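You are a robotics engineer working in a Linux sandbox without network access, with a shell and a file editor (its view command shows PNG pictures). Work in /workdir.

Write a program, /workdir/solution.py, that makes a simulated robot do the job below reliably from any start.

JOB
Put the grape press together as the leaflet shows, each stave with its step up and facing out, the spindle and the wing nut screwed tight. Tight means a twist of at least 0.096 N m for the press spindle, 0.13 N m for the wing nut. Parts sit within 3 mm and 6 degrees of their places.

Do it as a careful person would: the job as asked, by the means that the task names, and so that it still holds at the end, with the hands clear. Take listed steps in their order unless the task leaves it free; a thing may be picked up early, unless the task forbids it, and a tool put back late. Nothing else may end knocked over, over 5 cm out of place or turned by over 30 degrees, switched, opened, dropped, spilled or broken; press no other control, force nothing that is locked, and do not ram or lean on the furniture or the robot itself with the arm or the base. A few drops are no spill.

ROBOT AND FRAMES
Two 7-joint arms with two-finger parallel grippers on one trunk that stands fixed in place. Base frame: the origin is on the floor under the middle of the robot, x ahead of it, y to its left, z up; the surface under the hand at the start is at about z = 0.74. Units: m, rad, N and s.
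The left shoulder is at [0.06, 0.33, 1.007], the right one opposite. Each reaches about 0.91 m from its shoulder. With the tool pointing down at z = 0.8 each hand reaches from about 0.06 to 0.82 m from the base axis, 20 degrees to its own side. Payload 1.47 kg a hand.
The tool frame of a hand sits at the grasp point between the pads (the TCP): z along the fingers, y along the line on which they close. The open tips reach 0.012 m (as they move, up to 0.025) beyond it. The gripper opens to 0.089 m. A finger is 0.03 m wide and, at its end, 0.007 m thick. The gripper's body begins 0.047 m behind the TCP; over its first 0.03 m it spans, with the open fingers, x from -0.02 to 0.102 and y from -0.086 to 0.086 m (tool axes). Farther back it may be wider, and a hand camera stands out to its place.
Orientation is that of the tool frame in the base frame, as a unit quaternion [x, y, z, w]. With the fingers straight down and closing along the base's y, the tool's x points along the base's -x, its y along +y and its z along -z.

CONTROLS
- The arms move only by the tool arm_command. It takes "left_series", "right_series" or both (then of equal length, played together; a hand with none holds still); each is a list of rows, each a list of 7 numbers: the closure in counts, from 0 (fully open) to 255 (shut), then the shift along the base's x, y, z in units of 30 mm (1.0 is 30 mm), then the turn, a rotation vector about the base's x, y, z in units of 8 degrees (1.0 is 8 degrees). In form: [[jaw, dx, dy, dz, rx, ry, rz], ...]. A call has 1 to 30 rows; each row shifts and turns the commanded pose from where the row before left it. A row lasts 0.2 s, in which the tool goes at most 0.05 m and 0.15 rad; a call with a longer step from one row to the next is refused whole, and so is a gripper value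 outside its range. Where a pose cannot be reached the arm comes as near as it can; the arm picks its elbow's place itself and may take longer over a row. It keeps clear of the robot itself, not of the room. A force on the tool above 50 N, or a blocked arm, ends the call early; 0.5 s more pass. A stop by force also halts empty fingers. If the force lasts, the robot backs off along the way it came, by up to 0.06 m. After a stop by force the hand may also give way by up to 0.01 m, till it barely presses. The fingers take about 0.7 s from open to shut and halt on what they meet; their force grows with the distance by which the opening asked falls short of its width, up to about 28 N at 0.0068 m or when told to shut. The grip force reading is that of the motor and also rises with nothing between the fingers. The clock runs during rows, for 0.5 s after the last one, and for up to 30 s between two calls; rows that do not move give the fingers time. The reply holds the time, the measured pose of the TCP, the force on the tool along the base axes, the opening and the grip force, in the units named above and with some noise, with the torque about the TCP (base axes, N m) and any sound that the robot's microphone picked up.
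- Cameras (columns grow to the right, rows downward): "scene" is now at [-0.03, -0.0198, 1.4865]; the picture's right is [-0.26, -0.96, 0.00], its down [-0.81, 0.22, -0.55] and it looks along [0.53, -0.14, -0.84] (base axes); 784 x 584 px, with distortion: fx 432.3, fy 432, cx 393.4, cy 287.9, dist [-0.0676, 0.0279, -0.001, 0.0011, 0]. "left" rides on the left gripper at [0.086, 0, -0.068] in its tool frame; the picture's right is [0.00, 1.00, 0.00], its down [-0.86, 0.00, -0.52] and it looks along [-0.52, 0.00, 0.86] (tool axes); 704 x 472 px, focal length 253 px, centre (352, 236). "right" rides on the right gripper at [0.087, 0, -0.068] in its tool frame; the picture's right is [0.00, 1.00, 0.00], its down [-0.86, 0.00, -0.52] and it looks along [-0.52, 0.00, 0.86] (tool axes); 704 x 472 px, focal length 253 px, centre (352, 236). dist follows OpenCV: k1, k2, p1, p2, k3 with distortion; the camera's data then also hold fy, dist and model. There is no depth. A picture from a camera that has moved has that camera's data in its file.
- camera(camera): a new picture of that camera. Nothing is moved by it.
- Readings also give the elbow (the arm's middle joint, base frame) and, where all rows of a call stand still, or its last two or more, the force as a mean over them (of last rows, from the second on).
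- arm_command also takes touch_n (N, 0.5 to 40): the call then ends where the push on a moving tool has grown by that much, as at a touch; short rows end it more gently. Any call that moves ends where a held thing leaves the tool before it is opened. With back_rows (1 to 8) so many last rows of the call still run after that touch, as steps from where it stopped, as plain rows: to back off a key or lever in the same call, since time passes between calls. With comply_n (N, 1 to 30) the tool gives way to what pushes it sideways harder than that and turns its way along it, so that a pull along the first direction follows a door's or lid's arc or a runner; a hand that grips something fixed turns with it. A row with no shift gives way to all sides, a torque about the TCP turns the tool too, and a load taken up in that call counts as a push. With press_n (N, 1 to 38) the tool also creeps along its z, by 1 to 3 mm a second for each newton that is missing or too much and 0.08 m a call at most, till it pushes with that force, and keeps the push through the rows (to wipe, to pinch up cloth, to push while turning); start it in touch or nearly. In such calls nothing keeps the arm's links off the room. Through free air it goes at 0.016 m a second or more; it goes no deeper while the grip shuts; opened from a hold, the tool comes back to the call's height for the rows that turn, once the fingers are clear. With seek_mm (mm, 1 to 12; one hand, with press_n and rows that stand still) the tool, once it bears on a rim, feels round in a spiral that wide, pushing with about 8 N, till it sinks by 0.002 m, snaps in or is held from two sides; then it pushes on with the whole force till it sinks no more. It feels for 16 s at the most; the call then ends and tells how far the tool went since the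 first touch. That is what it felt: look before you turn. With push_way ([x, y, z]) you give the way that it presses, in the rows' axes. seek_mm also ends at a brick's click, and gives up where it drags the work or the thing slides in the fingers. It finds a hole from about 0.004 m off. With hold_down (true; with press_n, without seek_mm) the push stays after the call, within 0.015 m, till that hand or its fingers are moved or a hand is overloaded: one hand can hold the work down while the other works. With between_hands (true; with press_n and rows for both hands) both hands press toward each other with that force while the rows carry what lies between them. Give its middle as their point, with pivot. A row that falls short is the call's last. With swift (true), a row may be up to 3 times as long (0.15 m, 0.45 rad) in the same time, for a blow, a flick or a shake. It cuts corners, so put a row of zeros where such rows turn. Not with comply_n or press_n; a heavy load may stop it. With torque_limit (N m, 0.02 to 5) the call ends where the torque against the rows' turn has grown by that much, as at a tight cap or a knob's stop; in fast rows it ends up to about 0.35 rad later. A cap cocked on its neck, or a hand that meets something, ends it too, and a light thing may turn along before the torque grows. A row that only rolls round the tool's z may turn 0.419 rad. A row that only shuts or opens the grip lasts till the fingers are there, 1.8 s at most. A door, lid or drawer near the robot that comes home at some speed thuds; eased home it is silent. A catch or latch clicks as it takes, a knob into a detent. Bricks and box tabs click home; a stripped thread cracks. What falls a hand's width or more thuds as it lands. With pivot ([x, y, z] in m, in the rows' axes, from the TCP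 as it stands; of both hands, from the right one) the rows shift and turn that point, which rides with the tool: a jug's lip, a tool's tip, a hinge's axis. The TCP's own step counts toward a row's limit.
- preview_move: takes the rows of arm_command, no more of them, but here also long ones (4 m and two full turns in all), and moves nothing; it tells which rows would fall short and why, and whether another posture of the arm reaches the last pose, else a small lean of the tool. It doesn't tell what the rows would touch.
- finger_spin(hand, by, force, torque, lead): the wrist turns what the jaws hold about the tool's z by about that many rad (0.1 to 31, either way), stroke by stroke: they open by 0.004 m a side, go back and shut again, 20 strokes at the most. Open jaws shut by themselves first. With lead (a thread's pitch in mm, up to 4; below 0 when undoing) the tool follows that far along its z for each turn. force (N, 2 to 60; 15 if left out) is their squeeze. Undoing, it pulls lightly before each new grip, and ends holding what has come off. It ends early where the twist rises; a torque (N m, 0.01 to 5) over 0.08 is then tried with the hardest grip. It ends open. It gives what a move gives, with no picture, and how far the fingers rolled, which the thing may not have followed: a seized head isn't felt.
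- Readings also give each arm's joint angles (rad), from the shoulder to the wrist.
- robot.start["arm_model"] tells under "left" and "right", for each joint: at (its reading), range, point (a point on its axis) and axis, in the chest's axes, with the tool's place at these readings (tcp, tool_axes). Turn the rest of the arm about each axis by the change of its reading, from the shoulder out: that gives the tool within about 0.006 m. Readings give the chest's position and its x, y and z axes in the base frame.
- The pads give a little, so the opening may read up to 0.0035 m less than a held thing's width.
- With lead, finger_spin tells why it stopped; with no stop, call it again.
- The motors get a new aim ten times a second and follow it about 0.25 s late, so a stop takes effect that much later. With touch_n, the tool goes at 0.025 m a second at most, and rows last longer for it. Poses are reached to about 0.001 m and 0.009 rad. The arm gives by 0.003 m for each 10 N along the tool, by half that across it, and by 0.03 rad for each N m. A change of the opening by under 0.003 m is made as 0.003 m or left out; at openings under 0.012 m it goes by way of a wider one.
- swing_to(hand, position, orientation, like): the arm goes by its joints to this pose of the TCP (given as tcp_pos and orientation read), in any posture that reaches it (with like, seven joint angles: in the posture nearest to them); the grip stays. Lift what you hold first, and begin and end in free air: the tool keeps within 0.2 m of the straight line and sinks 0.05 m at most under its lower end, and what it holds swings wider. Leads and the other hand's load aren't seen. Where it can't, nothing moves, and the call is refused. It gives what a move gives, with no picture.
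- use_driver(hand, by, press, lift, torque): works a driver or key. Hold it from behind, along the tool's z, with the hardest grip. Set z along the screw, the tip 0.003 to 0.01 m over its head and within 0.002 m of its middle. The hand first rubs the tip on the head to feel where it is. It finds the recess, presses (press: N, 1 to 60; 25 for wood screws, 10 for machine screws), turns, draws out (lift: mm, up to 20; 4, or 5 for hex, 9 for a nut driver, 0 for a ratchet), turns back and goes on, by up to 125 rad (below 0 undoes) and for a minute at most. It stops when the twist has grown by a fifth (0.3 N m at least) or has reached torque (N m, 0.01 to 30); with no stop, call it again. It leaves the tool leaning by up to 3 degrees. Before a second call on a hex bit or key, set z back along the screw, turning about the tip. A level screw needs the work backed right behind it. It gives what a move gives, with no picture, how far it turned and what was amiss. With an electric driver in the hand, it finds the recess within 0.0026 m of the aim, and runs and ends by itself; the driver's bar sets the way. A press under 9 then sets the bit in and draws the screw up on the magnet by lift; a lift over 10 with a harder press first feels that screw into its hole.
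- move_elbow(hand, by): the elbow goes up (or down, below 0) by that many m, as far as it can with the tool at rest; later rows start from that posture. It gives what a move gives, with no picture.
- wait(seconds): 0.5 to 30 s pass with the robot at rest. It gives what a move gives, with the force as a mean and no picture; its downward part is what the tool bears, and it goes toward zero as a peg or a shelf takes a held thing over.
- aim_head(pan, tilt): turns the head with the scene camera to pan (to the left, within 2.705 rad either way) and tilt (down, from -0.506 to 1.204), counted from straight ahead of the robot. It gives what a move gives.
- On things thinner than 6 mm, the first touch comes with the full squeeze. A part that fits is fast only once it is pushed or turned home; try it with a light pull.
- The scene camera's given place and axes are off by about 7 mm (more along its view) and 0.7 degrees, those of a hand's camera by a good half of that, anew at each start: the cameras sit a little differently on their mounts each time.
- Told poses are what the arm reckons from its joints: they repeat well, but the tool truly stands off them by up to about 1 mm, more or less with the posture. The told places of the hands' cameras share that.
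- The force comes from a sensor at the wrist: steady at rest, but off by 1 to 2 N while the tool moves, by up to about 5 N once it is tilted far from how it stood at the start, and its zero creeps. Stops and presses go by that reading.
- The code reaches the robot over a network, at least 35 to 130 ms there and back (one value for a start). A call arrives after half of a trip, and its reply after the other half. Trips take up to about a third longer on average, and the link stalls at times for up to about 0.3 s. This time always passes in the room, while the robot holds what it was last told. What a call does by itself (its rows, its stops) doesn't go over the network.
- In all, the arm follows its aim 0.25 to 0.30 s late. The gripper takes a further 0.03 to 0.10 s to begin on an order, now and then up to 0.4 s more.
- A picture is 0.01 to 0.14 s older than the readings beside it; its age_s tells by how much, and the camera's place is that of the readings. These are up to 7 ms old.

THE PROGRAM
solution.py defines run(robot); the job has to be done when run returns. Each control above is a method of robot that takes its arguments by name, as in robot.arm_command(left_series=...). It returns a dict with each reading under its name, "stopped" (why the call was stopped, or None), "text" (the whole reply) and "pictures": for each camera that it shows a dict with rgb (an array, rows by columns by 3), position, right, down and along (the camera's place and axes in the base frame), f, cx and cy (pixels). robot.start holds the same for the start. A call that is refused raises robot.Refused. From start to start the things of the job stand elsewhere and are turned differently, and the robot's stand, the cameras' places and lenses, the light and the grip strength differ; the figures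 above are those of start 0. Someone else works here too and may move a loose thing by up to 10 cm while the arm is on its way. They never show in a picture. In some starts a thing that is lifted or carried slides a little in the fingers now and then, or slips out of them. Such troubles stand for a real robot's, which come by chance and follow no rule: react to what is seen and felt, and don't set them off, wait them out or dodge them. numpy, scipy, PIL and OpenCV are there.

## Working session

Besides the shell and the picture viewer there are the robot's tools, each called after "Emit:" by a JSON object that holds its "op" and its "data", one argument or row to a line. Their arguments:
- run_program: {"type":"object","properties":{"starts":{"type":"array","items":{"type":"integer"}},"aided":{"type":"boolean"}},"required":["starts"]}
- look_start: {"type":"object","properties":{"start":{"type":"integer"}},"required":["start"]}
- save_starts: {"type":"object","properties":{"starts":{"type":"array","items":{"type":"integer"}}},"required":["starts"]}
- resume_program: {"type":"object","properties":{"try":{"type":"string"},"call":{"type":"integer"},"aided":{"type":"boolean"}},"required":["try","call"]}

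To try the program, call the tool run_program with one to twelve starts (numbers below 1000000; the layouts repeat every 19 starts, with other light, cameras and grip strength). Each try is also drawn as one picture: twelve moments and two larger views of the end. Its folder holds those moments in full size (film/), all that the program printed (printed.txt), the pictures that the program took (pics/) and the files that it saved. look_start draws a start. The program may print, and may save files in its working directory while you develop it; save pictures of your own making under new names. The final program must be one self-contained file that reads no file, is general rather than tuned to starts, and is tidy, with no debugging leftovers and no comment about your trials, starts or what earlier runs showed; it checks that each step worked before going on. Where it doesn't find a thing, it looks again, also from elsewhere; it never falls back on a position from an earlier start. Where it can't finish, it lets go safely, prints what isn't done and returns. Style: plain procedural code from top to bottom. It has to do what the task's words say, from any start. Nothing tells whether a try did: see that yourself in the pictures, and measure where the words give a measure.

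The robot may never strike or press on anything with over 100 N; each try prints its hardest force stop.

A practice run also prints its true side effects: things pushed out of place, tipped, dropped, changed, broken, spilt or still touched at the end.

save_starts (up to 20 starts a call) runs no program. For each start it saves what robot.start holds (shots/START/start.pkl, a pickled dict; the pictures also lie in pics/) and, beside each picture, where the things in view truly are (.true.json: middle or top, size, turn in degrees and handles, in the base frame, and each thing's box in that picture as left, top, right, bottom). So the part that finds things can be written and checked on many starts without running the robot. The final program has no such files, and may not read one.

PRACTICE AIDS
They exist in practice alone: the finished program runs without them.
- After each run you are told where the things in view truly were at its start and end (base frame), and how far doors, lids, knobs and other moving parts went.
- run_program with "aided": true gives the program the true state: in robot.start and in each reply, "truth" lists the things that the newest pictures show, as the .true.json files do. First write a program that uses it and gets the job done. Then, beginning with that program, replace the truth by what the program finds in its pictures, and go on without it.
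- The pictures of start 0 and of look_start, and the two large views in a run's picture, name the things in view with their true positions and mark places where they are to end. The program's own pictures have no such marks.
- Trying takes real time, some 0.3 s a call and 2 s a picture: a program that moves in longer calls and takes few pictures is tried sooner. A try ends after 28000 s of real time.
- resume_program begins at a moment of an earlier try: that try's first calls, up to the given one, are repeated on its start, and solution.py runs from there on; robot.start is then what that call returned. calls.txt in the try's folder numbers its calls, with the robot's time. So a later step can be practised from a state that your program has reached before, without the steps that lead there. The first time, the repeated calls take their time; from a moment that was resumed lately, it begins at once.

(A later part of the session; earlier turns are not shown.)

```bash
cd /workdir; cat src/40_motion.py src/50_find.py
```

```text
# ---------------------------------------------------------------- moving

HANDS = ("left", "right")
PARKS = dict(left=aim((0.30, 0.36, 1.10), 0), right=aim((0.30, -0.46, 1.10), 0))
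FULL_OPENING = 0.0888


def call(control, **arguments):
    state["reading"] = getattr(robot, control)(**arguments)
    return state["reading"]


def reading(hand, name):
    return np.array(state["reading"][f"{hand}_{name}"])


def tool(hand):
    pose = pose_of(reading(hand, "tcp_pos"))
    pose[:3, :3] = Rotation.from_quat(reading(hand, "orientation")).as_matrix()
    return pose


def hang(hand):
    """How far the hand and its load reach below the TCP."""
    load = state[hand]["load"]
    return max(0.025, 0.005 + inverse(load["held"])[2, 3]) if load else 0.025


def check_hold(hand):
    load = state[hand]["load"]
    if load and reading(hand, "grip_width") < 0.002:
        state[hand]["load"] = None
        raise Trouble(f"the {load['part']['name']} slipped out of the fingers")


def outward(hand, pose):
    """The level vector from the shoulder to the pose."""
    return (pose[:3, 3] - state[hand]["shoulder"]) * [1, 1, 0]


def bearing(hand, pose):
    return np.degrees(np.arctan2(*outward(hand, pose)[1::-1]))


def wrist_turn(hand, pose):
    """How far the camera is turned from the side of the hand that looks away from the shoulder."""
    x, y, _ = outward(hand, pose) @ pose[:3, :3]
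    return np.degrees(np.arctan2(y, x))


def reaches(hand, pose):
    turn = wrist_turn(hand, pose)
    wrist = carry(pose, -0.076 * heading(turn) - [0, 0, 0.247])
    return abs(turn) < 158 and 0.15 < np.linalg.norm(wrist - state[hand]["shoulder"]) < 0.636


def posture(hand, pose):
    """Joint angles for the pose with the elbow upright."""
    model = state[hand]["model"]
    first, last = model["axis"][0][2], -np.dot(model["axis"][6], model["tool_axes"][2])
    joints = np.radians([first * bearing(hand, pose), 0, 0, 110, 0, 75, last * wrist_turn(hand, pose)])
    for _ in range(15):
        link, points, axes = state["chest"], [], []
        for at, point, axis, joint in zip(model["at"], np.array(model["point"]), np.array(model["axis"]), joints):
            points.append(carry(link, point))
            axes.append(link[:3, :3] @ axis)
            link = link @ nudge(np.r_[point, axis * (joint - at)]) @ pose_of(-point)
        tcp = carry(link, model["tcp"])
        turn = Rotation.from_matrix(pose[:3, :3] @ np.array(model["tool_axes"]) @ link[:3, :3].T).as_rotvec()
        slopes = np.c_[np.cross(axes, tcp - points), axes].T * [1, 1, 0, 1, 1, 1, 1]
        step = slopes.T @ np.linalg.solve(slopes @ slopes.T + 1e-4 * np.eye(6), np.r_[pose[:3, 3] - tcp, turn])
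        joints = joints + step / max(1, abs(step).max() / 0.4)
    return np.clip(joints, -3.05, 3.05)


def swing(hand, pose):
    try:
        reply = call("swing_to", hand=hand, position=pose[:3, 3].tolist(), like=posture(hand, pose).tolist(),
                     orientation=Rotation.from_matrix(pose[:3, :3]).as_quat().tolist())
    except robot.Refused:
        raise Trouble(f"the {hand} arm can't get to {pose[:3, 3].round(2)}")
    state[hand].update(aim=tool(hand) if reply["stopped"] else pose, settled=False)
    check_hold(hand)
    if reply["stopped"]:
        raise Trouble(f"the {hand} arm was stopped on its way")


def play(hand, rows, **options):
    """Runs rows of a shift and a rotation vector, then rests. Tells whether they ran to their end."""
    series = [[state[hand]["jaw"], *np.divide(row[:3], 0.03).tolist(), *(np.degrees(row[3:]) / 8).tolist()]
              for row in [*rows, np.zeros(6), np.zeros(6)]]
    reply = call("arm_command", **{f"{hand}_series": series}, **options)
    start, total = state[hand]["aim"], np.sum([np.zeros(6), *rows], axis=0)
    if reply["stopped"] and total[:3].any():
        total *= np.clip((tool(hand) - start)[:3, 3] @ total[:3] / (total[:3] @ total[:3]), 0, 1)
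    commanded = pose_of(start[:3, 3]) @ nudge(total) @ shifted(start, *-start[:3, 3])
    if "now the measured one" in reply["text"] or abs(commanded - tool(hand)).max() > 0.03:
        commanded = tool(hand)
    state[hand].update(aim=commanded, settled=True)
    check_hold(hand)
    return not reply["stopped"]


def move(hand, goal, step=0.03, **options):
    """Moves the tool along a straight line. Tells whether it got there without being stopped."""
    start = state[hand]["aim"]
    change = np.r_[(goal - start)[:3, 3], Rotation.from_matrix(goal[:3, :3] @ start[:3, :3].T).as_rotvec()]
    count = min(28, int(max(np.linalg.norm(change[:3]) / step, np.linalg.norm(change[3:]) / 0.12)) + 1)
    return play(hand, [change / count] * count, **options)


def rise(hand, height, **options):
    return move(hand, shifted(state[hand]["aim"], z=height), **options)


def sink(hand, level, **options):
    return rise(hand, level - state[hand]["aim"][2, 3], **options)


def set_jaws(hand, width):
    state[hand]["jaw"] = int(np.clip(round(255 * (1 - width / FULL_OPENING)), 0, 255))
    play(hand, [np.zeros(6)])


def eased(hand, pose):
    """The pose, leant about the lowest point of the hand and its load as far as it takes to reach it."""
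    pivot = pose[:3, 3] - [0, 0, hang(hand)]
    for lean in range(0, 46, 3):
        turn = np.radians(lean) * heading(bearing(hand, pose) - 90)
        leant = nudge(np.r_[pivot, turn]) @ shifted(pose, *-pivot)
        if reaches(hand, leant):
            return leant
    return pose


def aloft(hand, pose):
    """The pose, raised so that the hand and its load pass over everything."""
    ceiling = max([0.89] + [thing["pose"][2, 3] + thing["part"]["bulk"][-2, 3] for thing in things_about()])
    return eased(hand, shifted(pose, z=max(0, ceiling + 0.025 + hang(hand) - pose[2, 3])))


def travel(hand, goal):
    """Takes the hand up, over everything and down to the goal. The other hand makes way first."""
    for other in HANDS:
        if other != hand and goal is not PARKS[hand] and apart(tool(other), PARKS[other]) > 0.01:
            travel(other, PARKS[other])
    state["last"] = hand
    start, goal = state[hand]["aim"], eased(hand, goal)
    if aloft(hand, start)[2, 3] > start[2, 3] + 0.005 and not move(hand, aloft(hand, start)):
        raise Trouble(f"the {hand} arm was stopped on its way up")
    if aloft(hand, goal)[2, 3] < goal[2, 3] + 0.005:
        swing(hand, goal)
        return
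    swing(hand, aloft(hand, goal))
    if not move(hand, goal, step=0.015):
        raise Trouble(f"the {hand} arm was stopped on its way down")


def look(hand):
    if not state[hand]["settled"]:
        call("wait", seconds=0.6)
        state[hand]["settled"] = True
    return make_view(hand, robot.camera(camera=hand)["pictures"][hand], float(reading(hand, "grip_width")))


# ---------------------------------------------------------------- finding the parts

# Places of the TCP from which the table is surveyed, counted from the press.
OUTLOOKS = [("right", -0.14, -0.36), ("right", -0.20, 0.02), ("left", -0.14, 0.36), ("left", 0.04, 0.30),
            ("right", -0.02, -0.24), ("right", -0.24, -0.24), ("left", -0.24, 0.22), ("left", -0.04, 0.46)]

# Wrist turn, lean, roll, shift toward the shoulder and across, and height of the views that calibrate a camera.
CALIBRATION_VIEWS = [(0, 0, 0, 0, 0, 0.206), (120, 0, 0, 0.02, 0.05, 0.196), (80, 0, 0, 0.08, -0.03, 0.196),
                     (90, 0, 22, 0, 0, 0.196), (0, 30, 0, 0.08, 0, 0.186), (-80, 0, 0, 0.08, 0.03, 0.196),
                     (-90, 25, 0, 0.03, 0.06, 0.186), (-120, 0, 0, 0.02, -0.05, 0.196)]


def things_about():
    """Every thing whose place is known, loose or built in."""
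    return state["loose"] + [dict(part=part, pose=state["press"] @ seat) for part, seat in state["built"]]


def solids_about(but=None):
    return [solid for thing in things_about() if thing is not but
            for solid in moved_solids(thing["pose"], thing["part"]["solids"])]


def gaps(points, but=None):
    """How far each point is from the nearest known thing."""
    result = np.full(len(points), 1.0)
    for thing in things_about():
        if thing is not but:
            bulk = moved_solids(thing["pose"], [thing["part"]["bulk"]])[0]
            result = np.minimum(result, (points @ bulk[:, :3].T - bulk[:, 3]).max(1))
    return result


def levelled(hand, pose):
    """The pose set on the table as this arm reckons it."""
    return pose_of((*pose[:2, 3], state[hand]["table"]), yaw_of(pose))


def refit(view, part, pose, span=0.005, solids=()):
    """Fits a part that stands up to span from the pose. Gives the pose and how much of the part was seen."""
    turns = np.arange(-4, 5) if len(part["yaws"]) > 1 else [0]
    return fit([view], part, best_near(view, part, pose, span, turns=turns, solids=solids), LYING, solids)


def stands_at(view, part, pose, least):
    """The part's exact pose, if the picture agrees at least so well with a part standing here, else None."""
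    pose, _ = refit(view, part, pose, 0.002, solids_about())
    return pose if agreement(view, part, pose, view["solids"] + solids_about()) > least else None


def look_over(hand, pose, turn):
    """Looks down on a place, with the wrist at this turn."""
    facing = bearing(hand, pose) + turn
    travel(hand, aloft(hand, aim(pose[:3, 3] - 0.03 * heading(facing), facing, 10)))
    return look(hand)


def scan(view, part, centre, span, but=None):
    """Searches the table up to span round the centre for the part. Gives the sightings with their worth."""
    places = grid(levelled(view["hand"], centre)[:3, 3], span, 0.003)
    places = places[in_picture(view, project(view, places))]
    places = places[gaps(places + [0, 0, 0.001], but) > 0.01]
    sightings = []
    if len(places):
        poses = [pose_of(np.median(places, axis=0), yaw) for yaw in part["yaws"]]
        scores, which = search(view, part, poses, places)
        for _ in range(3):
            best = scores.argmax()
            scores[np.linalg.norm(places - places[best], axis=1) < 0.02] = -1
            pose, seen = refit(view, part, pose_of(places[best], part["yaws"][which[best]]), 0.004)
            score = agreement(view, part, pose)
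            if seen > 0.6 and score > 0.42 and seen + score > 1.25:
                sightings.append((seen + score, pose))
    return sorted(sightings, key=lambda sighting: -sighting[0])


def survey(parts, first):
    """Looks over the table, first with one hand, till these parts are seen clearly, and notes where they are."""
    things = [dict(part=part, worth=0.0) for part in parts]
    for hand, x, y in sorted(OUTLOOKS, key=lambda outlook: outlook[0] != first):
        doubtful = [thing for thing in things if thing["worth"] < 1.4]
        if doubtful:
            place = state["press"][:3, 3] + [x, y, 0.31]
            ahead = max(0, 0.37 - place[0])
            travel(hand, aim(place + [ahead, 0, 0], 0, 25 - 140 * ahead))
            view = look(hand)
        for thing in doubtful:
            for worth, pose in scan(view, thing["part"], view["tool"], 0.42, but=thing)[:1]:
                if not thing["worth"]:
                    state["loose"].append(thing)
                if worth > thing["worth"]:
                    thing.update(worth=worth, pose=pose)


def find(part):
    """The note on a loose thing. Where there is none, the table is searched again."""
    if not any(thing["part"] is part for thing in state["loose"]):
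        survey([part], state["last"])
    for thing in state["loose"]:
        if thing["part"] is part:
            return thing
    raise Trouble(f"the {part['name']} wasn't found")


def forget(thing):
    state["loose"] = [other for other in state["loose"] if other is not thing]


def find_base():
    """The rough place of the press base, from a camera that isn't calibrated yet."""
    for x, y in ((0.42, -0.10), (0.42, -0.30), (0.44, 0.05), (0.55, -0.15)):
        travel("right", aim((x, y, 1.06), 0, 25))
        view = look("right")
        places = grid((x + 0.1, y, 0.74), 0.35, 0.003, (-0.008, 0, 0.008))
        places = places[in_picture(view, project(view, places))]
        place = places[search(view, BASE, [pose_of(np.median(places, axis=0))], places)[0].argmax()]
        pose, seen = fit([view], BASE, pose_of(place), FREE)
        if seen > 0.55:
            return pose_of((*pose[:2, 3], 0.74))
    raise Trouble("the press base wasn't found")


def calibrate(hand):
    """Finds how the hand's camera sits on its mount, and the press's exact place, from views of the base."""
    press, views, matches = state["press"], [], []
    way, excess = bearing(hand, press), max(0, np.linalg.norm(outward(hand, press)) - 0.64)
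    for turn, lean, roll, back, across, height in CALIBRATION_VIEWS:
        place = press[:3, 3] - heading(way) * (excess + back) + heading(way + 90) * across + [0, 0, height]
        travel(hand, aim(place, way + turn, lean) @ pose_of(roll=-roll))
        view = look(hand)
        pose, seen = fit([view], BASE, best_near(view, BASE, press, 0.022, np.arange(-0.012, 0.013, 0.003)), FREE)
        if seen > 0.5:
            views.append(view)
            matches.append(match(view, BASE, pose, 1.5))
    if len(views) < 6:
        return False
    slack, change = [0.02, 0.02, 0.01, 1e-5, 1e-5, 0.02], np.zeros(6)
    for tolerance in (10, 1):
        change = solve(matches, press, change, slack, tolerance, tune=True)
    pose = max((press @ nudge(change) @ pose_of(yaw=turn) for turn in np.arange(-45, 45, 0.5)),
               key=lambda turned: sum(agreement(view, BASE, turned) for view in views))
    pose, seen = fit(views, BASE, pose, slack, tune=True, reaches=(2, 1.5, 1.5))
    if seen < 0.7:
        state[hand]["mount"] = np.zeros(6)
        return False
    state["press"] = pose
    state[hand].update(press=pose, table=pose[2, 3])
    return True
```

```bash
cd /workdir; cat src/60_handle.py
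```

```text
# ---------------------------------------------------------------- handling a part

def hand_points(width):
    """Points on the outside of the hand at this opening, in the tool frame."""
    half, tip = width / 2, tip_depth(width)
    layers = [(-0.015, 0.015, half + 0.008, tip), (-0.018, 0.018, half + 0.02, tip - 0.025),
              (-0.04, 0.04, half + 0.045, -0.047), (0, 0.105, 0.03, -0.047)]
    return np.vstack([outline(rectangle(x0, x1, -y, y), z)[::4, :3] for x0, x1, y, z in layers])


def grip_pose(part, grip):
    """The pose of the tool in the part's frame."""
    return grip @ pose_of((0, 0, -tip_depth(part["width"])))


def ease(hand, pose, turn=0.0):
    """How easy a tool pose is: with the arm short, the wrist at this turn, and the camera kept over the table."""
    if not (reaches(hand, pose) and reaches(hand, shifted(pose, z=0.025))):
        return -np.inf
    camera = carry(pose, (0.1, 0, -0.05))
    return -(np.linalg.norm(outward(hand, pose)) + abs(wrist_turn(hand, pose) - turn) / 2000
             + np.linalg.norm(camera[:2] - [0.3, state["press"][1, 3]]) / 2)


def best_seat(hand, held, seats, turn=0.0):
    """Of these equally good seats in the press, the easiest for a part that lies so in the tool frame."""
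    return max(((ease(hand, state["press"] @ seat @ inverse(held), turn), seat) for seat in seats),
               key=lambda choice: choice[0])


def choose_grip(thing, part, pose, seats, hands=HANDS):
    """The hand and the grip with which the part at this pose is best taken to one of the seats."""
    points, best = hand_points(part["width"] + 0.016), (-np.inf, None, None)
    for hand in hands:
        for grip in (grip_pose(part, grip) for grip in part["grips"]):
            worth = ease(hand, pose @ grip)
            if worth > -np.inf:
                worth += 20 * min(0.02, gaps(carry(pose @ grip, points), but=thing).min())
                worth += best_seat(hand, inverse(grip), seats)[0]
            best = max(best, (worth, hand, grip), key=lambda choice: choice[0])
    return best[1:]


def sight(hand, thing, goal, opening):
    """Looks at a thing from over its grip and notes its exact pose. Gives the view, or None if it isn't there."""
    travel(hand, shifted(goal, z=0.075))
    set_jaws(hand, opening)
    view = look(hand)
    pose, seen = refit(view, thing["part"], levelled(hand, thing["pose"]), 0.006, solids_about(but=thing))
    if seen > 0.45:
        thing["pose"] = pose
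        return view
    sightings = scan(view, thing["part"], thing["pose"], 0.13, but=thing)
    if sightings:
        thing["pose"] = sightings[0][1]
    else:
        forget(thing)
    return None


def grasp(hand, part, pose, grip, depth=0.0):
    """Goes down round the part at this pose, shuts the jaws and lifts it, out of a hole of that depth."""
    goal = pose @ grip
    if not (move(hand, shifted(goal, z=0.04), step=0.015) and move(hand, shifted(goal, z=0.01), step=0.005, touch_n=4)
            and move(hand, goal, step=0.003, touch_n=4)):
        raise Trouble(f"the fingers struck something at the {part['name']}")
    error = inverse(tool(hand)) @ goal
    set_jaws(hand, 0)
    if abs(reading(hand, "grip_width") - part["width"]) > min(0.004, part["width"] / 2):
        raise Trouble(f"the {part['name']} isn't between the fingers")
    held = nudge([error[0, 3], 0, error[2, 3], 0, error[0, 2], 0]) @ inverse(grip)
    state[hand]["load"] = dict(part=part, held=held, home=pose, depth=depth)
    if not rise(hand, depth + 0.02, step=0.008):
        raise Trouble(f"the {part['name']} is stuck")


def let_go(hand):
    state[hand]["load"] = None
    set_jaws(hand, min(FULL_OPENING, reading(hand, "grip_width") + 0.01))
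    rise(hand, 0.025, step=0.01)


def fetch(sought, seats, part=None, at=np.eye(4), depth=0.0):
    """Finds a loose thing and picks it up, or the part that stands at a place in it. Gives the hand and the thing."""
    part = part or sought
    for _ in range(6):
        thing = find(sought)
        hand, grip = choose_grip(thing, part, thing["pose"] @ at, seats)
        if hand is None:
            forget(thing)
            raise Trouble(f"the {part['name']} lies out of reach")
        if sight(hand, thing, thing["pose"] @ at @ grip, part["width"] + 0.02):
            grasp(hand, part, thing["pose"] @ at, grip, depth)
            return hand, thing
    raise Trouble(f"the {part['name']} wasn't seen clearly")


def see_load(view):
    """Notes how far the held part has slid and sagged in the fingers."""
    load = state[view["hand"]]["load"]
    tips = view["tool"] @ pose_of((0, 0, tip_depth(load["part"]["width"])))
    lie = inverse(tips) @ view["tool"] @ load["held"]
    held, sags = joined("load", [(load["part"], lie)]), (0, 2) if abs(lie[1, 3]) > 0.03 else (0,)
    starts = [tips @ pose_of((x, 0, z), roll=sag * np.sign(lie[1, 3]))
              for x in np.arange(-2, 3) * 0.0025 for z in np.arange(7) * 0.0025 for sag in sags]
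    pose, seen = max((fit([view], held, start, PINCHED) for start in starts),
                     key=lambda found: found[1] - 10 * np.linalg.norm((found[0] - tips)[:3, 3]))
    if seen > 0.55:
        load["held"] = inverse(view["tool"]) @ pose @ lie


def load_solids(view):
    load = state[view["hand"]]["load"]
    return moved_solids(view["tool"] @ load["held"], load["part"]["solids"]) if load else []


def see_press(view, solids=()):
    """Notes where the press stands, as this arm reckons it in its present posture."""
    arm, press, solids = state[view["hand"]], joined("press", state["built"]), [*load_solids(view), *solids]
    slack = [*LYING[:5], 0.003 if len(state["built"]) > 2 else 1e-5]
    for span, turns in ((0.003, [0]), (0.11, range(-14, 15, 2))):
        start = best_near(view, press, levelled(view["hand"], arm["press"]), span, turns=turns, solids=solids)
        pose, seen = fit([view], press, start, slack, solids)
        if seen > 0.48:
            shift = apart(pose, state["press"])
            state["press"] = arm["press"] = pose
            if shift > 0.01:
                raise Trouble("the press has been moved")
            return
    raise Trouble("the press isn't seen")


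def goal_for(hand, seat):
    """The tool's pose for the held part to be in this seat."""
    return state["press"] @ seat @ inverse(state[hand]["load"]["held"])


def bring(hand, seat, entry):
    """Carries the held part over its seat and looks."""
    travel(hand, shifted(goal_for(hand, seat), z=entry + 0.03))
    view = look(hand)
    if state[hand]["load"]["part"] is not SPINDLE:
        see_load(view)
    see_press(view)


def touch_down(hand, goal):
    """Lowers the held part till it bears, which is due at the goal, and notes how far it has slid in the fingers."""
    if not move(hand, shifted(goal, z=-0.004), step=0.002, touch_n=4):
        load = state[hand]["load"]
        load["held"] = load["held"] @ pose_of((0, 0, goal[2, 3] - tool(hand)[2, 3]))
    rise(hand, 0.008, step=0.004)


def set_in(hand, goal, entry, play):
    """Lowers the held part to the goal. Where it stops at the entry, that high over it, tries places round about."""
    foot, tried = state[hand]["load"]["held"][:3, 3], []
    offsets = grid(np.zeros(3), 4 * play, play / 3)
    oddness = np.linalg.norm(offsets / [1.5, 1, 1], axis=1) / play
    move(hand, shifted(goal, z=entry + 0.008), step=0.003, touch_n=3)
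    for offset in offsets[oddness.argsort()[:(oddness < 3.2).sum()]]:
        wanted = carry(goal, foot + offset)[:2]
        if any(np.linalg.norm(wanted - place) < play for place in tried):
            continue
        if tried:
            rise(hand, 0.006, step=0.004)
        move(hand, shifted(state[hand]["aim"], *(wanted - carry(tool(hand), foot)[:2])), step=0.003)
        sink(hand, goal[2, 3] + max(entry - 0.008, -0.002), step=0.001, touch_n=4)
        if not entry or tool(hand)[2, 3] < goal[2, 3] + entry - 0.005:
            sink(hand, goal[2, 3] - 0.002, step=0.0015, touch_n=7)
            return
        tried.append(carry(tool(hand), foot)[:2])
    raise Trouble(f"the {state[hand]['load']['part']['name']} doesn't go in")


def confirm(hand, part, seat):
    """Checks in a picture, if need be from other sides, that the part sits in its seat, and notes it as built in."""
    move(hand, eased(hand, shifted(state[hand]["aim"], z=0.05)))
    for turn in (None, 70, -70):
        view = look_over(hand, state["press"] @ seat, turn) if turn else look(hand)
        see_press(view, moved_solids(state["press"] @ seat, part["solids"]))
        pose = stands_at(view, part, state["press"] @ seat, 0.48)
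        if pose is not None and apart(pose, state["press"] @ seat) < 0.005:
            state["built"].append((part, inverse(state["press"]) @ pose))
            state[hand]["due"] = None
            return
    raise Trouble(f"the {part['name']} isn't seen in its seat")


def built_in(part, seat):
    return any(other is part and np.linalg.norm((pose - seat)[:3, 3]) < 0.01 for other, pose in state["built"])


def seats_at(height, turns=ROUND):
    return [pose_of((0, 0, height), turn) for turn in turns]


def put_on(part, seats, entry, play, short=0.0):
    """Puts a part into its seat. The hand can't follow it the last short way."""
    if built_in(part, seats[0]):
        return
    hand, thing = fetch(part, seats)
    seat = best_seat(hand, state[hand]["load"]["held"], seats)[1]
    state[hand]["due"] = part, seat
    bring(hand, seat, entry)
    set_in(hand, shifted(goal_for(hand, seat), z=short), entry - short, play)
    forget(thing)
    let_go(hand)
    confirm(hand, part, seat)


def free_hand(hand):
    """Puts back what the hand holds, where it came from, and opens it. A part that has left it may be in its seat."""
    load, due = state[hand]["load"], state[hand]["due"]
    near = due and apart(tool(hand), state["press"]) < 0.13
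    state[hand]["due"] = None
    if load:
        goal = load["home"] @ inverse(load["held"])
        travel(hand, shifted(goal, z=load["depth"] + 0.03))
        set_in(hand, goal, load["depth"], 0.0012)
    if state[hand]["jaw"] == 255:
        let_go(hand)
    if near and not load:
        confirm(hand, *due)
```

```bash
cd /workdir; cat src/70_job.py src/99_hook.py
```

```text
# ---------------------------------------------------------------- the staves

def pocket(angle):
    """The seat of the stave at this angle from the back of the press."""
    hoop = next(seat for part, seat in state["built"] if part is POCKET_HOOP)
    return pose_of(hoop[:3, 3], wrap(yaw_of(hoop), 180) + angle) @ pose_of((0.074, 0, 0))


def filled(angle):
    return built_in(STAVE, pocket(angle))


def stave_ways(sources, angle):
    """The hands and grips that take a stave from one of the sources to this pocket, easiest first."""
    ways = [(ease(hand, pose @ grip) + ease(hand, state["press"] @ pocket(angle) @ grip), hand, source, grip)
            for hand in HANDS for source, pose in sources for grip in (grip_pose(STAVE, g) for g in STAVE["grips"])]
    return [way[1:] for way in sorted(ways, key=lambda way: tilt_of(way[3]) - way[0]) if way[0] > -np.inf]


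def stand_stave(hand, angle):
    state[hand]["due"] = STAVE, pocket(angle)
    rim = pocket(angle) @ pose_of((0.005, 0, 0.022))
    travel(hand, shifted(goal_for(hand, rim), z=0.032))
    see_press(look(hand))
    touch_down(hand, goal_for(hand, rim))
    set_in(hand, goal_for(hand, pocket(angle)), 0.022, 0.0012)
    let_go(hand)


def empty_slot(rack, slot):
    state["slots"].remove(slot)
    rack["part"] = state["rack"] = rack_with(state["slots"])


def stave_from_rack(angle):
    """Takes a stave from the rack to this pocket. Tells whether a hand can do that."""
    rack = find(state["rack"])
    for hand, slot, grip in stave_ways([(slot, rack["pose"] @ SLOTS[slot]) for slot in state["slots"]], angle):
        view = sight(hand, rack, rack["pose"] @ SLOTS[slot] @ grip, 0.026)
        if not view:
            raise Trouble("the rack isn't where it was")
        if stands_at(view, STAVE, rack["pose"] @ SLOTS[slot], 0.35) is None:
            empty_slot(rack, slot)
            raise Trouble("a stave is missing from the rack")
        grasp(hand, STAVE, rack["pose"] @ SLOTS[slot], grip, 0.0204)
        stand_stave(hand, angle)
        empty_slot(rack, slot)
        confirm(hand, STAVE, pocket(angle))
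        return True
    return False


def stave_from_pocket(source, angle):
    for hand, _, grip in stave_ways([(source, state["press"] @ pocket(source))], angle):
        travel(hand, shifted(state["press"] @ pocket(source) @ grip, z=0.075))
        set_jaws(hand, 0.026)
        see_press(look(hand))
        grasp(hand, STAVE, state["press"] @ pocket(source), grip, 0.022)
        stand_stave(hand, angle)
        state["built"] = [(part, seat) for part, seat in state["built"] if apart(seat, pocket(source)) > 0.01]
        confirm(hand, STAVE, pocket(angle))
        return True
    return False


def fill_pocket(angle, spare):
    """Stands a stave in a pocket. Where no hand can serve it from the rack, the stave goes by way of the spare one."""
    if not (filled(angle) or stave_from_rack(angle)
            or (filled(spare) or stave_from_rack(spare)) and stave_from_pocket(spare, angle)):
        raise Trouble("no stave can be brought to its pocket")


# ---------------------------------------------------------------- the threads

PITCH = 0.002


def turn(hand, angle, **options):
    """Turns the tool clockwise about the upright, following the thread."""
    count = int(np.ceil(abs(angle) / 15))
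    return play(hand, [np.array([0, 0, -PITCH * angle / 360, 0, 0, -np.radians(angle)]) / count] * count, **options)


def stroke(hand, limit):
    """Screws by half a turn, the last of it in small steps. Tells whether the twist has reached the limit."""
    end = yaw_of(state[hand]["aim"]) - 180
    turn(hand, 180, torque_limit=0.08)
    while reading(hand, "ft_torque")[2] < limit:
        rest = wrap(yaw_of(state[hand]["aim"]) - end - 90) + 90
        if rest < 0.5:
            return False
        turn(hand, min(rest, 4))
    return True


def screw_down(hand, way, tight, opening):
    """Screws the held part down by about that way, till the twist is tight. The jaws open so wide to turn back."""
    part, limit = state[hand]["load"]["part"], reading(hand, "ft_torque")[2] + tight
    for count in range(int(2 * way / PITCH) + 8):
        if stroke(hand, limit):
            if abs(count * PITCH / 2 - way) > 0.004:
                raise Trouble(f"the {part['name']} gets tight at the wrong height")
            return
        if state[hand]["load"]:
            level = tool(hand)[2, 3]
            sink(hand, level)
            rise(hand, 0.006, step=0.001, touch_n=5)
            if tool(hand)[2, 3] > level + 0.003:
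                raise Trouble(f"the thread of the {part['name']} didn't catch")
            sink(hand, level)
            state[hand]["load"] = None
        set_jaws(hand, opening)
        play(hand, [[0, 0, 0, 0, 0, np.pi / 8]] * 8)
        set_jaws(hand, 0)
    raise Trouble(f"the {part['name']} doesn't get tight")


def screw_in_spindle():
    seats = seats_at(0.056)
    hand, stand = fetch(STAND, seats, SPINDLE, pose_of((0, 0, 0.007)), 0.04)
    seat = best_seat(hand, state[hand]["load"]["held"], seats, turn=120)[1]
    bring(hand, seat, 0)
    set_in(hand, goal_for(hand, seat), 0, 0.001)
    screw_down(hand, 0.010, 0.2, 0.03)
    stand["part"] = EMPTY_STAND
    let_go(hand)
    state["built"].append((SPINDLE, pose_of((0, 0, 0.046))))


def screw_on_nut():
    seats = seats_at(0.1795)
    hand, nut = fetch(NUT, seats)
    seat = best_seat(hand, state[hand]["load"]["held"], seats, turn=120)[1]
    bring(hand, seat, 0.0068)
    set_in(hand, goal_for(hand, seat), 0.0068, 0.002)
    screw_down(hand, 0.012, 0.3, FULL_OPENING)
    forget(nut)
    let_go(hand)
    state["built"].append((NUT, pose_of((0, 0, 0.1686))))


# ---------------------------------------------------------------- the job

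def get_ready():
    """Finds the base, calibrates both hand cameras on it and looks where the parts lie."""
    state.update(loose=[], built=[], press=find_base())
    if not (calibrate("right") and calibrate("left")):
        raise Trouble("the press base wasn't seen clearly")
    state["built"].append((BASE, np.eye(4)))
    survey([state["rack"], TOP_HOOP, BLOCK, BLOCK], "left")
    survey([POCKET_HOOP, PLATE, DISC, STAND, NUT], "right")


STEPS = [
    ("the search for the parts", get_ready, ()),
    ("the drain disc", put_on, (DISC, seats_at(0.04), 0.016, 0.001)),
    ("the pocket hoop", put_on, (POCKET_HOOP, seats_at(0.04, (0, 180)), 0.0295, 0.0012)),
    *[("the back staves", fill_pocket, (angle, 90)) for angle in (-90, -60, -30, 0, 30, 60, 90)],
    *[("the front staves", fill_pocket, (angle, 120)) for angle in (-120, -150, 180, 150, 120)],
    ("the top hoop", put_on, (TOP_HOOP, seats_at(0.1262), 0.0188, 0.0015, 0.0105)),
    ("the spindle", screw_in_spindle, ()),
    ("the pressing plate", put_on, (PLATE, seats_at(0.056), 0.1303, 0.002, 0.024)),
    ("the first block", put_on, (BLOCK, seats_at(0.112), 0.0743, 0.002)),
    ("the second block", put_on, (BLOCK, seats_at(0.1403), 0.046, 0.002)),
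    ("the wing nut", screw_on_nut, ()),
]


def begin():
    start = state["reading"] = robot.start
    slots = list(range(len(SLOTS)))
    state.update(loose=[], built=[], chest=pose_of(start["chest position"]), slots=slots, rack=rack_with(slots))
    for hand in HANDS:
        model = start["arm_model"][hand]
        state[hand] = dict(model=model, shoulder=carry(state["chest"], model["point"][0]), aim=tool(hand), jaw=0,
                           camera=inverse(tool(hand)) @ told_camera(start["pictures"][hand]), mount=np.zeros(6),
                           table=0.74, load=None, due=None, settled=True)


def attempt(step, *arguments):
    """Runs a step. Gives what went wrong, or None."""
    try:
        step(*arguments)
    except Trouble as trouble:
        return str(trouble)
    return None


def run(the_robot):
    global robot
    robot = the_robot
    begin()
    for number, (_, step, arguments) in enumerate(STEPS):
        for _ in range(5):
            fault = attempt(step, *arguments)
            if not fault:
                break
            for hand in HANDS:
                attempt(free_hand, hand)
        else:
            print(f"Not done, because {fault}: {', '.join(dict.fromkeys(name for name, _, _ in STEPS[number:]))}.")
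            break
    for hand in HANDS:
        attempt(travel, hand, PARKS[hand])


# ---------------------------------------------------------------- dev hook
import pickle, time, copy, inspect, traceback
np.set_printoptions(suppress=True, linewidth=200, precision=1)
DEV = dict(calls=0, views=[], snaps={}, poses={})
_print = print
def print(*a):
    _print(*a, file=open('log.txt', 'a'))
    if str(a[0]).startswith(('Not done', 'CRASH', 'END', 'TROUBLE', '##')): _print(*[str(x)[-260:] for x in a])
_ti = Trouble.__init__
def _init(self, m):
    _ti(self, m); print('TROUBLE c%d' % DEV['calls'], m, *([_mm(tool(state['last']))] if 'slipped' in m else []))
Trouble.__init__ = _init
RESUME = None
#RESUME
def _mm(p): return '[%s|%.1f t%.1f]' % (' '.join('%.1f' % v for v in p[:3, 3] * 1000), yaw_of(p), tilt_of(p))
def _who():
    return '/'.join(list(dict.fromkeys(f.function for f in inspect.stack(0)[2:8][::-1] if not f.function.startswith(('_', '<')) and f.function not in ('play', 'call', 'run', 'move', 'f')))[-2:])
_call = call
def call(control, **a):
    try:
        r = _call(control, **a)
    except robot.Refused as e:
        print('REFUSED', control, str(e)[:300]); raise
    DEV['calls'] += 1
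    h = a.get('hand') or ('left' if 'left_series' in a else 'right')
    DEV['poses'][DEV['calls']] = (h, tool(h), r[h + '_wrist_force'], r[h + '_ft_torque'])
    if control != 'wait':
        ex = [l for l in r['text'].split('\n') if not l.startswith(('left_', 'right_', 'chest', 'head', 'time', 'stops so', 'left joints', 'right joints')) and 'mean force' not in l]
        ex = [e.replace("; the commanded pose now lies on the row's line, as far along as the tool got", '').replace('the force on the tool changed by as much as was asked', 'TOUCH') for e in ex]
        print(' c%d %.0f %s %s %s F%s T%s w%.1f %s' % (DEV['calls'], r['time'], h[0], _who(), _mm(tool(h)), r[h + '_wrist_force'], r[h + '_ft_torque'], r[h + '_grip_width'] * 1000, ex or ''))
    return r
_make_view = make_view
def make_view(hand, picture, width):
    v = _make_view(hand, picture, width); DEV['calls'] += 1; v['n'] = DEV['calls']
    DEV['views'].append(dict(hand=hand, n=v['n'], who=_who(), w=width, mount=state[hand]['mount'].copy(), camera=state[hand]['camera'],
        picture={k: (cv2.imencode('.png', np.asarray(x))[1] if k == 'rgb' else x) for k, x in picture.items()}, fits=[],
        things=[(t['part']['name'], t['pose'].copy()) for t in things_about()], slots=list(state.get('slots', []))))
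    v['dev'] = DEV['views'][-1]
    return v
_fit = fit
def fit(views, part, start, *a, **k):
    p, q = _fit(views, part, start, *a, **k)
    if part['name'] == 'load': return p, q
    views[-1]['dev']['fits'].append((part['name'], p.copy(), q, _who()))
    if q > 0.55 or 'scan' not in _who():
        print('   FIT v%d %s %s %s q%.2f moved %s' % (views[-1]['n'], _who(), part['name'], _mm(p), q, _mm(inverse(start) @ p)))
    return p, q
_set_in = set_in
def set_in(hand, goal, *a, **k):
    c = DEV['calls']; name = state[hand]['load']['part']['name']
    try:
        return _set_in(hand, goal, *a, **k)
    finally:
        print('  SET', name, hand, 'calls', DEV['calls'] - c, 'off', (inverse(goal) @ tool(hand))[:3, 3] * 1000 * [1, 1, -1])
_stands_at = stands_at
def stands_at(view, part, pose, least):
    p = _stands_at(view, part, pose, least)
    if p is None: print('## doubt c%d' % DEV['calls'], part['name'], least)
    return p
_touch_down = touch_down
def touch_down(hand, goal):
    held = state[hand]['load']['held']; _touch_down(hand, goal)
    print('  RIM', hand, '%.1f' % ((state[hand]['load']['held'] - held)[2, 3] * 1000))
_see_load = see_load
def see_load(view):
    load = state[view['hand']]['load']; held = load['held']
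    _see_load(view)
    print('  HELD', load['part']['name'], (load['held'] - held)[:3, 3] * 1000, 'tilt %.1f' % tilt_of(inverse(held) @ load['held']))
_run = run
def run(r):
    global begin
    t = time.process_time()
    def logged(i, name, step, args):
        key = '%02d %s %s' % (i, name, args[0] if step is fill_pocket else '')
        def f(*a):
            print('STEP', key, 'call', DEV['calls'], 'cpu %.0f' % (time.process_time() - t))
            DEV['snaps'][(DEV['calls'], i, key)] = pickle.dumps({k: v for k, v in state.items() if k != 'reading'})
            pickle.dump(DEV, open('dev.pkl', 'wb')) if i in (3, 15) else 0
            step(*a)
        return name, f, args
    STEPS[:] = [logged(i, *s) for i, s in enumerate(STEPS)]
    if RESUME:
        import base64, zlib
        DEV['calls'], i, blob = RESUME
        def begin():
            state.update(pickle.loads(zlib.decompress(base64.b64decode(blob)))); state['reading'] = r.start
            for h in HANDS: state[h].setdefault('due', None)
            known = {p['name']: p for p in globals().values() if isinstance(p, dict) and 'sparse' in p}
            known['stave rack'] = state['rack'] = rack_with(state['slots'])
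            for th in state['loose']: th['part'] = known.get(th['part']['name'], th['part'])
            state['built'] = [(known[p['name']], s) for p, s in state['built']]
        STEPS[:] = STEPS[i:]
        if 'experiment' in globals(): STEPS[:] = [('experiment', experiment, ())]
    try:
        _run(r)
    except Exception as e:
        print('TB', traceback.format_exc()); print('CRASH', repr(e))
    print('END calls', DEV['calls'], 'cpu %.0f' % (time.process_time() - t))
    pickle.dump(DEV, open('dev.pkl', 'wb'))
```

```bash
cd /workdir; cat src/30_vision.py; ls runs | tail -15; cat dev/sub.py dev/resume.py
```

```text
# ---------------------------------------------------------------- seeing

def tip_depth(width):
    """How far the fingertips reach beyond the TCP at this opening."""
    return np.sqrt(0.055 ** 2 - (width / 2 - 0.009) ** 2) - 0.030


def finger_solids(width):
    tip, half = tip_depth(width), width / 2
    solids = [prism(rectangle(-0.03, 0.04, -0.1, 0.1), -0.1, -0.045)]
    for turn in (0, 180):
        solids.append(prism(rectangle(-0.018, 0.018, half - 0.0005, half + 0.011, turn), -0.06, tip + 0.002))
        solids.append(prism(rectangle(-0.020, 0.020, half - 0.0005, half + 0.020, turn), -0.06, tip - 0.014))
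        solids.append(prism(rectangle(-0.022, 0.022, half - 0.0005, 0.1, turn), -0.06, tip - 0.040))
    return solids


def told_camera(picture):
    pose = pose_of(picture["position"])
    pose[:3, :3] = Rotation.from_matrix(np.c_[picture["right"], picture["down"], picture["along"]]).as_matrix()
    return pose


def make_view(hand, picture, width):
    image = 255 * (np.asarray(picture["rgb"], np.float32) / 255) ** 0.7
    told = told_camera(picture)
    tool = told @ inverse(state[hand]["camera"])
    return dict(hand=hand, image=cv2.GaussianBlur(image, (0, 0), 0.6), told=told, tool=tool,
                f=picture["f"], centre=np.array([picture["cx"] - 0.5, picture["cy"] - 0.5]),
                solids=moved_solids(tool, finger_solids(width)))


def camera_of(view):
    return view["told"] @ nudge(state[view["hand"]]["mount"])


def project(view, points):
    local = carry(inverse(camera_of(view)), points)
    return local[..., :2] / np.maximum(local[..., 2:], 0.005) * view["f"] + view["centre"]


def project_edges(view, points, directions):
    """Pixels of edge samples, and the edges' unit normals in the picture."""
    pixels = project(view, points)
    along = project(view, points + directions * 1e-4) - pixels
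    return pixels, along[..., ::-1] * [1, -1] / (np.linalg.norm(along, axis=-1, keepdims=True) + 1e-9)


def in_picture(view, pixels):
    return ((pixels > 5) & (pixels < np.array(view["image"].shape[1::-1]) - 6)).all(-1)


def hidden(view, points, solids):
    """Which points have one of the solids between them and the camera."""
    rays = camera_of(view)[:3, 3] - points
    result = np.zeros(len(points), bool)
    for solid in solids:
        slope = rays @ solid[:, :3].T + 1e-12
        crossing = (solid[:, 3] - 0.0004 - points @ solid[:, :3].T) / slope
        enter = np.where(slope < 0, crossing, 0).max(1)
        leave = np.where(slope > 0, crossing, 1).min(1)
        result |= enter < leave
    return result


def edge_field(view):
    """Per pixel, the direction of the edge as a doubled angle, with a length near 1 on any clear edge."""
    if "field" not in view:
        gx, gy = (cv2.Sobel(view["image"], cv2.CV_32F, *order) / 8 for order in ((1, 0), (0, 1)))
        xx, yy, xy = (gx * gx).sum(2), (gy * gy).sum(2), (gx * gy).sum(2)
        scale = (xx + yy + cv2.GaussianBlur(xx + yy, (0, 0), 2)) / 2 + 25
        view["field"] = cv2.GaussianBlur(np.dstack([(xx - yy) / scale, 2 * xy / scale]), (0, 0), 0.8)
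    return view["field"]


def edge_scores(view, part, pose, places, solids=()):
    """How well the picture agrees with the edges of the part, turned as in pose, at each of the places."""
    edges = moved(pose, part["sparse"])
    edges = edges[~hidden(view, edges[:, :3], [*moved_solids(pose, part["solids"]), *solids])]
    to_camera, scores = inverse(camera_of(view)), []
    x, y, z, dx, dy, dz = moved(to_camera, edges).T.astype(np.float32)
    shifts = ((places - pose[:3, 3]) @ to_camera[:3, :3].T).astype(np.float32)
    f, cx, cy = np.float32([view["f"], *view["centre"]])
    for shift in np.array_split(shifts, len(places) // 300 + 1):
        depth = np.maximum(z + shift[:, 2:], 0.005)
        u, v = (x + shift[:, :1]) / depth, (y + shift[:, 1:2]) / depth
        du, dv = dx - u * dz, dy - v * dz
        seen = cv2.remap(edge_field(view), u * f + cx, v * f + cy, cv2.INTER_LINEAR)
        agreement = seen[..., 0] * (dv * dv - du * du) - seen[..., 1] * 2 * du * dv
        scores.append((agreement / (du * du + dv * dv + 1e-9)).sum(1) / max(10, len(edges)))
    return np.concatenate(scores)


def agreement(view, part, pose, solids=()):
    return edge_scores(view, part, pose, pose[None, :3, 3], solids)[0]


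def grid(centre, span, step, heights=(0.0,)):
    xs = np.arange(-round(span / step), round(span / step) + 1) * step
    return np.stack(np.meshgrid(xs, xs, heights), -1).reshape(-1, 3) + centre


def search(view, part, poses, places, solids=()):
    """For each of the places, the best score among the turns of these poses, and which pose gave it."""
    scores = np.array([edge_scores(view, part, pose, places, solids) for pose in poses])
    return scores.max(0), scores.argmax(0)


def best_near(view, part, pose, span, heights=(0.0,), turns=(0.0,), solids=()):
    """The pose that agrees best with the picture, up to span from the given one."""
    poses, places = [pose @ pose_of(yaw=turn) for turn in turns], grid(pose[:3, 3], span, 0.001, heights)
    scores, which = search(view, part, poses, places, solids)
    return shifted(poses[which[scores.argmax()]], *(places[scores.argmax()] - pose[:3, 3]))


def match(view, part, pose, reach, solids=()):
    """Pairs the part's visible edge samples with edges of the picture up to reach pixels away."""
    edges = moved(pose, part["edges"])
    pixels, normals = project_edges(view, edges[:, :3], edges[:, 3:])
    blocking = [*view["solids"], *moved_solids(pose, part["solids"]), *solids]
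    visible = in_picture(view, pixels) & ~hidden(view, edges[:, :3], blocking)
    points, pixels, normals = part["edges"][visible, :3], pixels[visible], normals[visible]
    if not len(points):
        return dict(view=view, points=points, pixels=pixels, normals=normals, visible=0, close=0)
    steps = np.arange(-reach - 0.5, reach + 0.51, 0.25)
    probes = (pixels[:, None] + normals[:, None] * steps[:, None]).astype(np.float32)
    colours = cv2.remap(view["image"], probes[..., 0], probes[..., 1], cv2.INTER_CUBIC)
    contrast, steps = np.linalg.norm(colours[:, 4:] - colours[:, :-4], axis=2), steps[2:-2]
    before, here, after = contrast[:, :-2], contrast[:, 1:-1], contrast[:, 2:]
    worth = np.sqrt(here) * (here >= before) * (here > after) * (here > 5) * np.exp(-0.5 * (steps[1:-1] / reach) ** 2)
    best = np.arange(len(points)), worth.argmax(1)
    a, b, c = before[best], here[best], after[best]
    offsets = steps[1:-1][best[1]] + 0.125 * (a - c) / np.minimum(a - 2 * b + c, -1e-6)
    found = worth[best] > 0
    return dict(view=view, points=points[found], pixels=(pixels + normals * offsets[:, None])[found],
                normals=normals[found], visible=len(points), close=int((found & (abs(offsets) < 0.8)).sum()))


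def solve(matches, start, change, slack, tolerance, tune=False):
    """Refines the change of a pose, and with tune the camera's mount, to bring the edges onto their matches."""
    arm = state[matches[0]["view"]["hand"]]
    weight = 1 / np.r_[slack, MOUNT_SLACK if tune else [1e-9] * 6] ** 2
    for _ in range(5):
        pose = start @ nudge(change)
        normal, gradient = np.diag(weight), weight * np.r_[change, arm["mount"] * tune]
        for found in matches:
            view, points, normals = found["view"], found["points"], found["normals"]
            to_camera = inverse(camera_of(view)) @ pose
            local = carry(to_camera, points)
            flat = local[:, :2] / local[:, 2:]
            error = ((flat * view["f"] + view["centre"] - found["pixels"]) * normals).sum(1)
            pull = np.c_[normals, -(normals * flat).sum(1)] * view["f"] / local[:, 2:]
            own = pull @ to_camera[:3, :3]
            rows = np.c_[own, np.cross(points, own), -pull, -np.cross(local, pull)]
            trust = 1 / (1 + (error / tolerance) ** 2) / 0.6 ** 2
            normal += rows.T @ (rows * trust[:, None])
            gradient += rows.T @ (error * trust)
        step = -np.linalg.solve(normal, gradient)
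        change = change + step[:6]
        if tune:
            arm["mount"] = arm["mount"] + step[6:]
    return change


def fit(views, part, start, slack, solids=(), tune=False, reaches=(3, 2, 1.5, 1.5)):
    """Fits the part to the views. Gives its pose and the share of its visible edges that were seen there."""
    change = np.zeros(6)
    for reach in reaches:
        matches = [match(view, part, start @ nudge(change), reach, solids) for view in views]
        change = solve(matches, start, change, slack, reach / 4, tune)
    pose = start @ nudge(change)
    matches = [match(view, part, pose, 1.5, solids) for view in views]
    return pose, sum(m["close"] for m in matches) / max(30, sum(m["visible"] for m in matches))


MOUNT_SLACK = [0.004] * 3 + [0.01] * 3
LYING = [0.005, 0.005, 0.0003, 1e-5, 1e-5, 0.05]
PINCHED = [0.001, 0.0005, 0.002, 0.015, 0.005, 0.01]
FREE = [0.01] * 3 + [0.05] * 3

022_start97
023_start76
024_start89
025_start100
025_start101
025_start102
025_start103
025_start104
025_start105
025_start106
025_start107
025_start108
025_start109
025_start112
025_start114
def sub(f,*pairs):
    f='/workdir/src/'+f; s=open(f).read()
    for a,b in pairs:
        if isinstance(a,tuple):
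            i=s.index(a[0]); j=s.index(a[1],i) if a[1] else len(s); s=s[:i]+b+s[j:]
        else:
            assert a in s,(f,a)
            s=s.replace(a,b)
    open(f,'w').write(s)
import sys,pickle,glob,base64,zlib
run,key=sys.argv[1:3]
D=pickle.load(open(f'/workdir/runs/{run}/dev.pkl','rb'))
k=[k for k in D['snaps'] if (key.startswith('c') and key[1:].isdigit() and k[0]==int(key[1:])) or key in k[2]][0]; blob=D['snaps'][k]
s=''.join(open(f).read() for f in sorted(glob.glob('/workdir/src/*.py')))
s=s.replace('#RESUME',f'RESUME = ({k[0]}, {k[1]}, {base64.b64encode(zlib.compress(blob)).decode()!r})')
if len(sys.argv)>3: s+=open(sys.argv[3]).read()
open('/workdir/solution.py','w').write(s); print(run,k)
```

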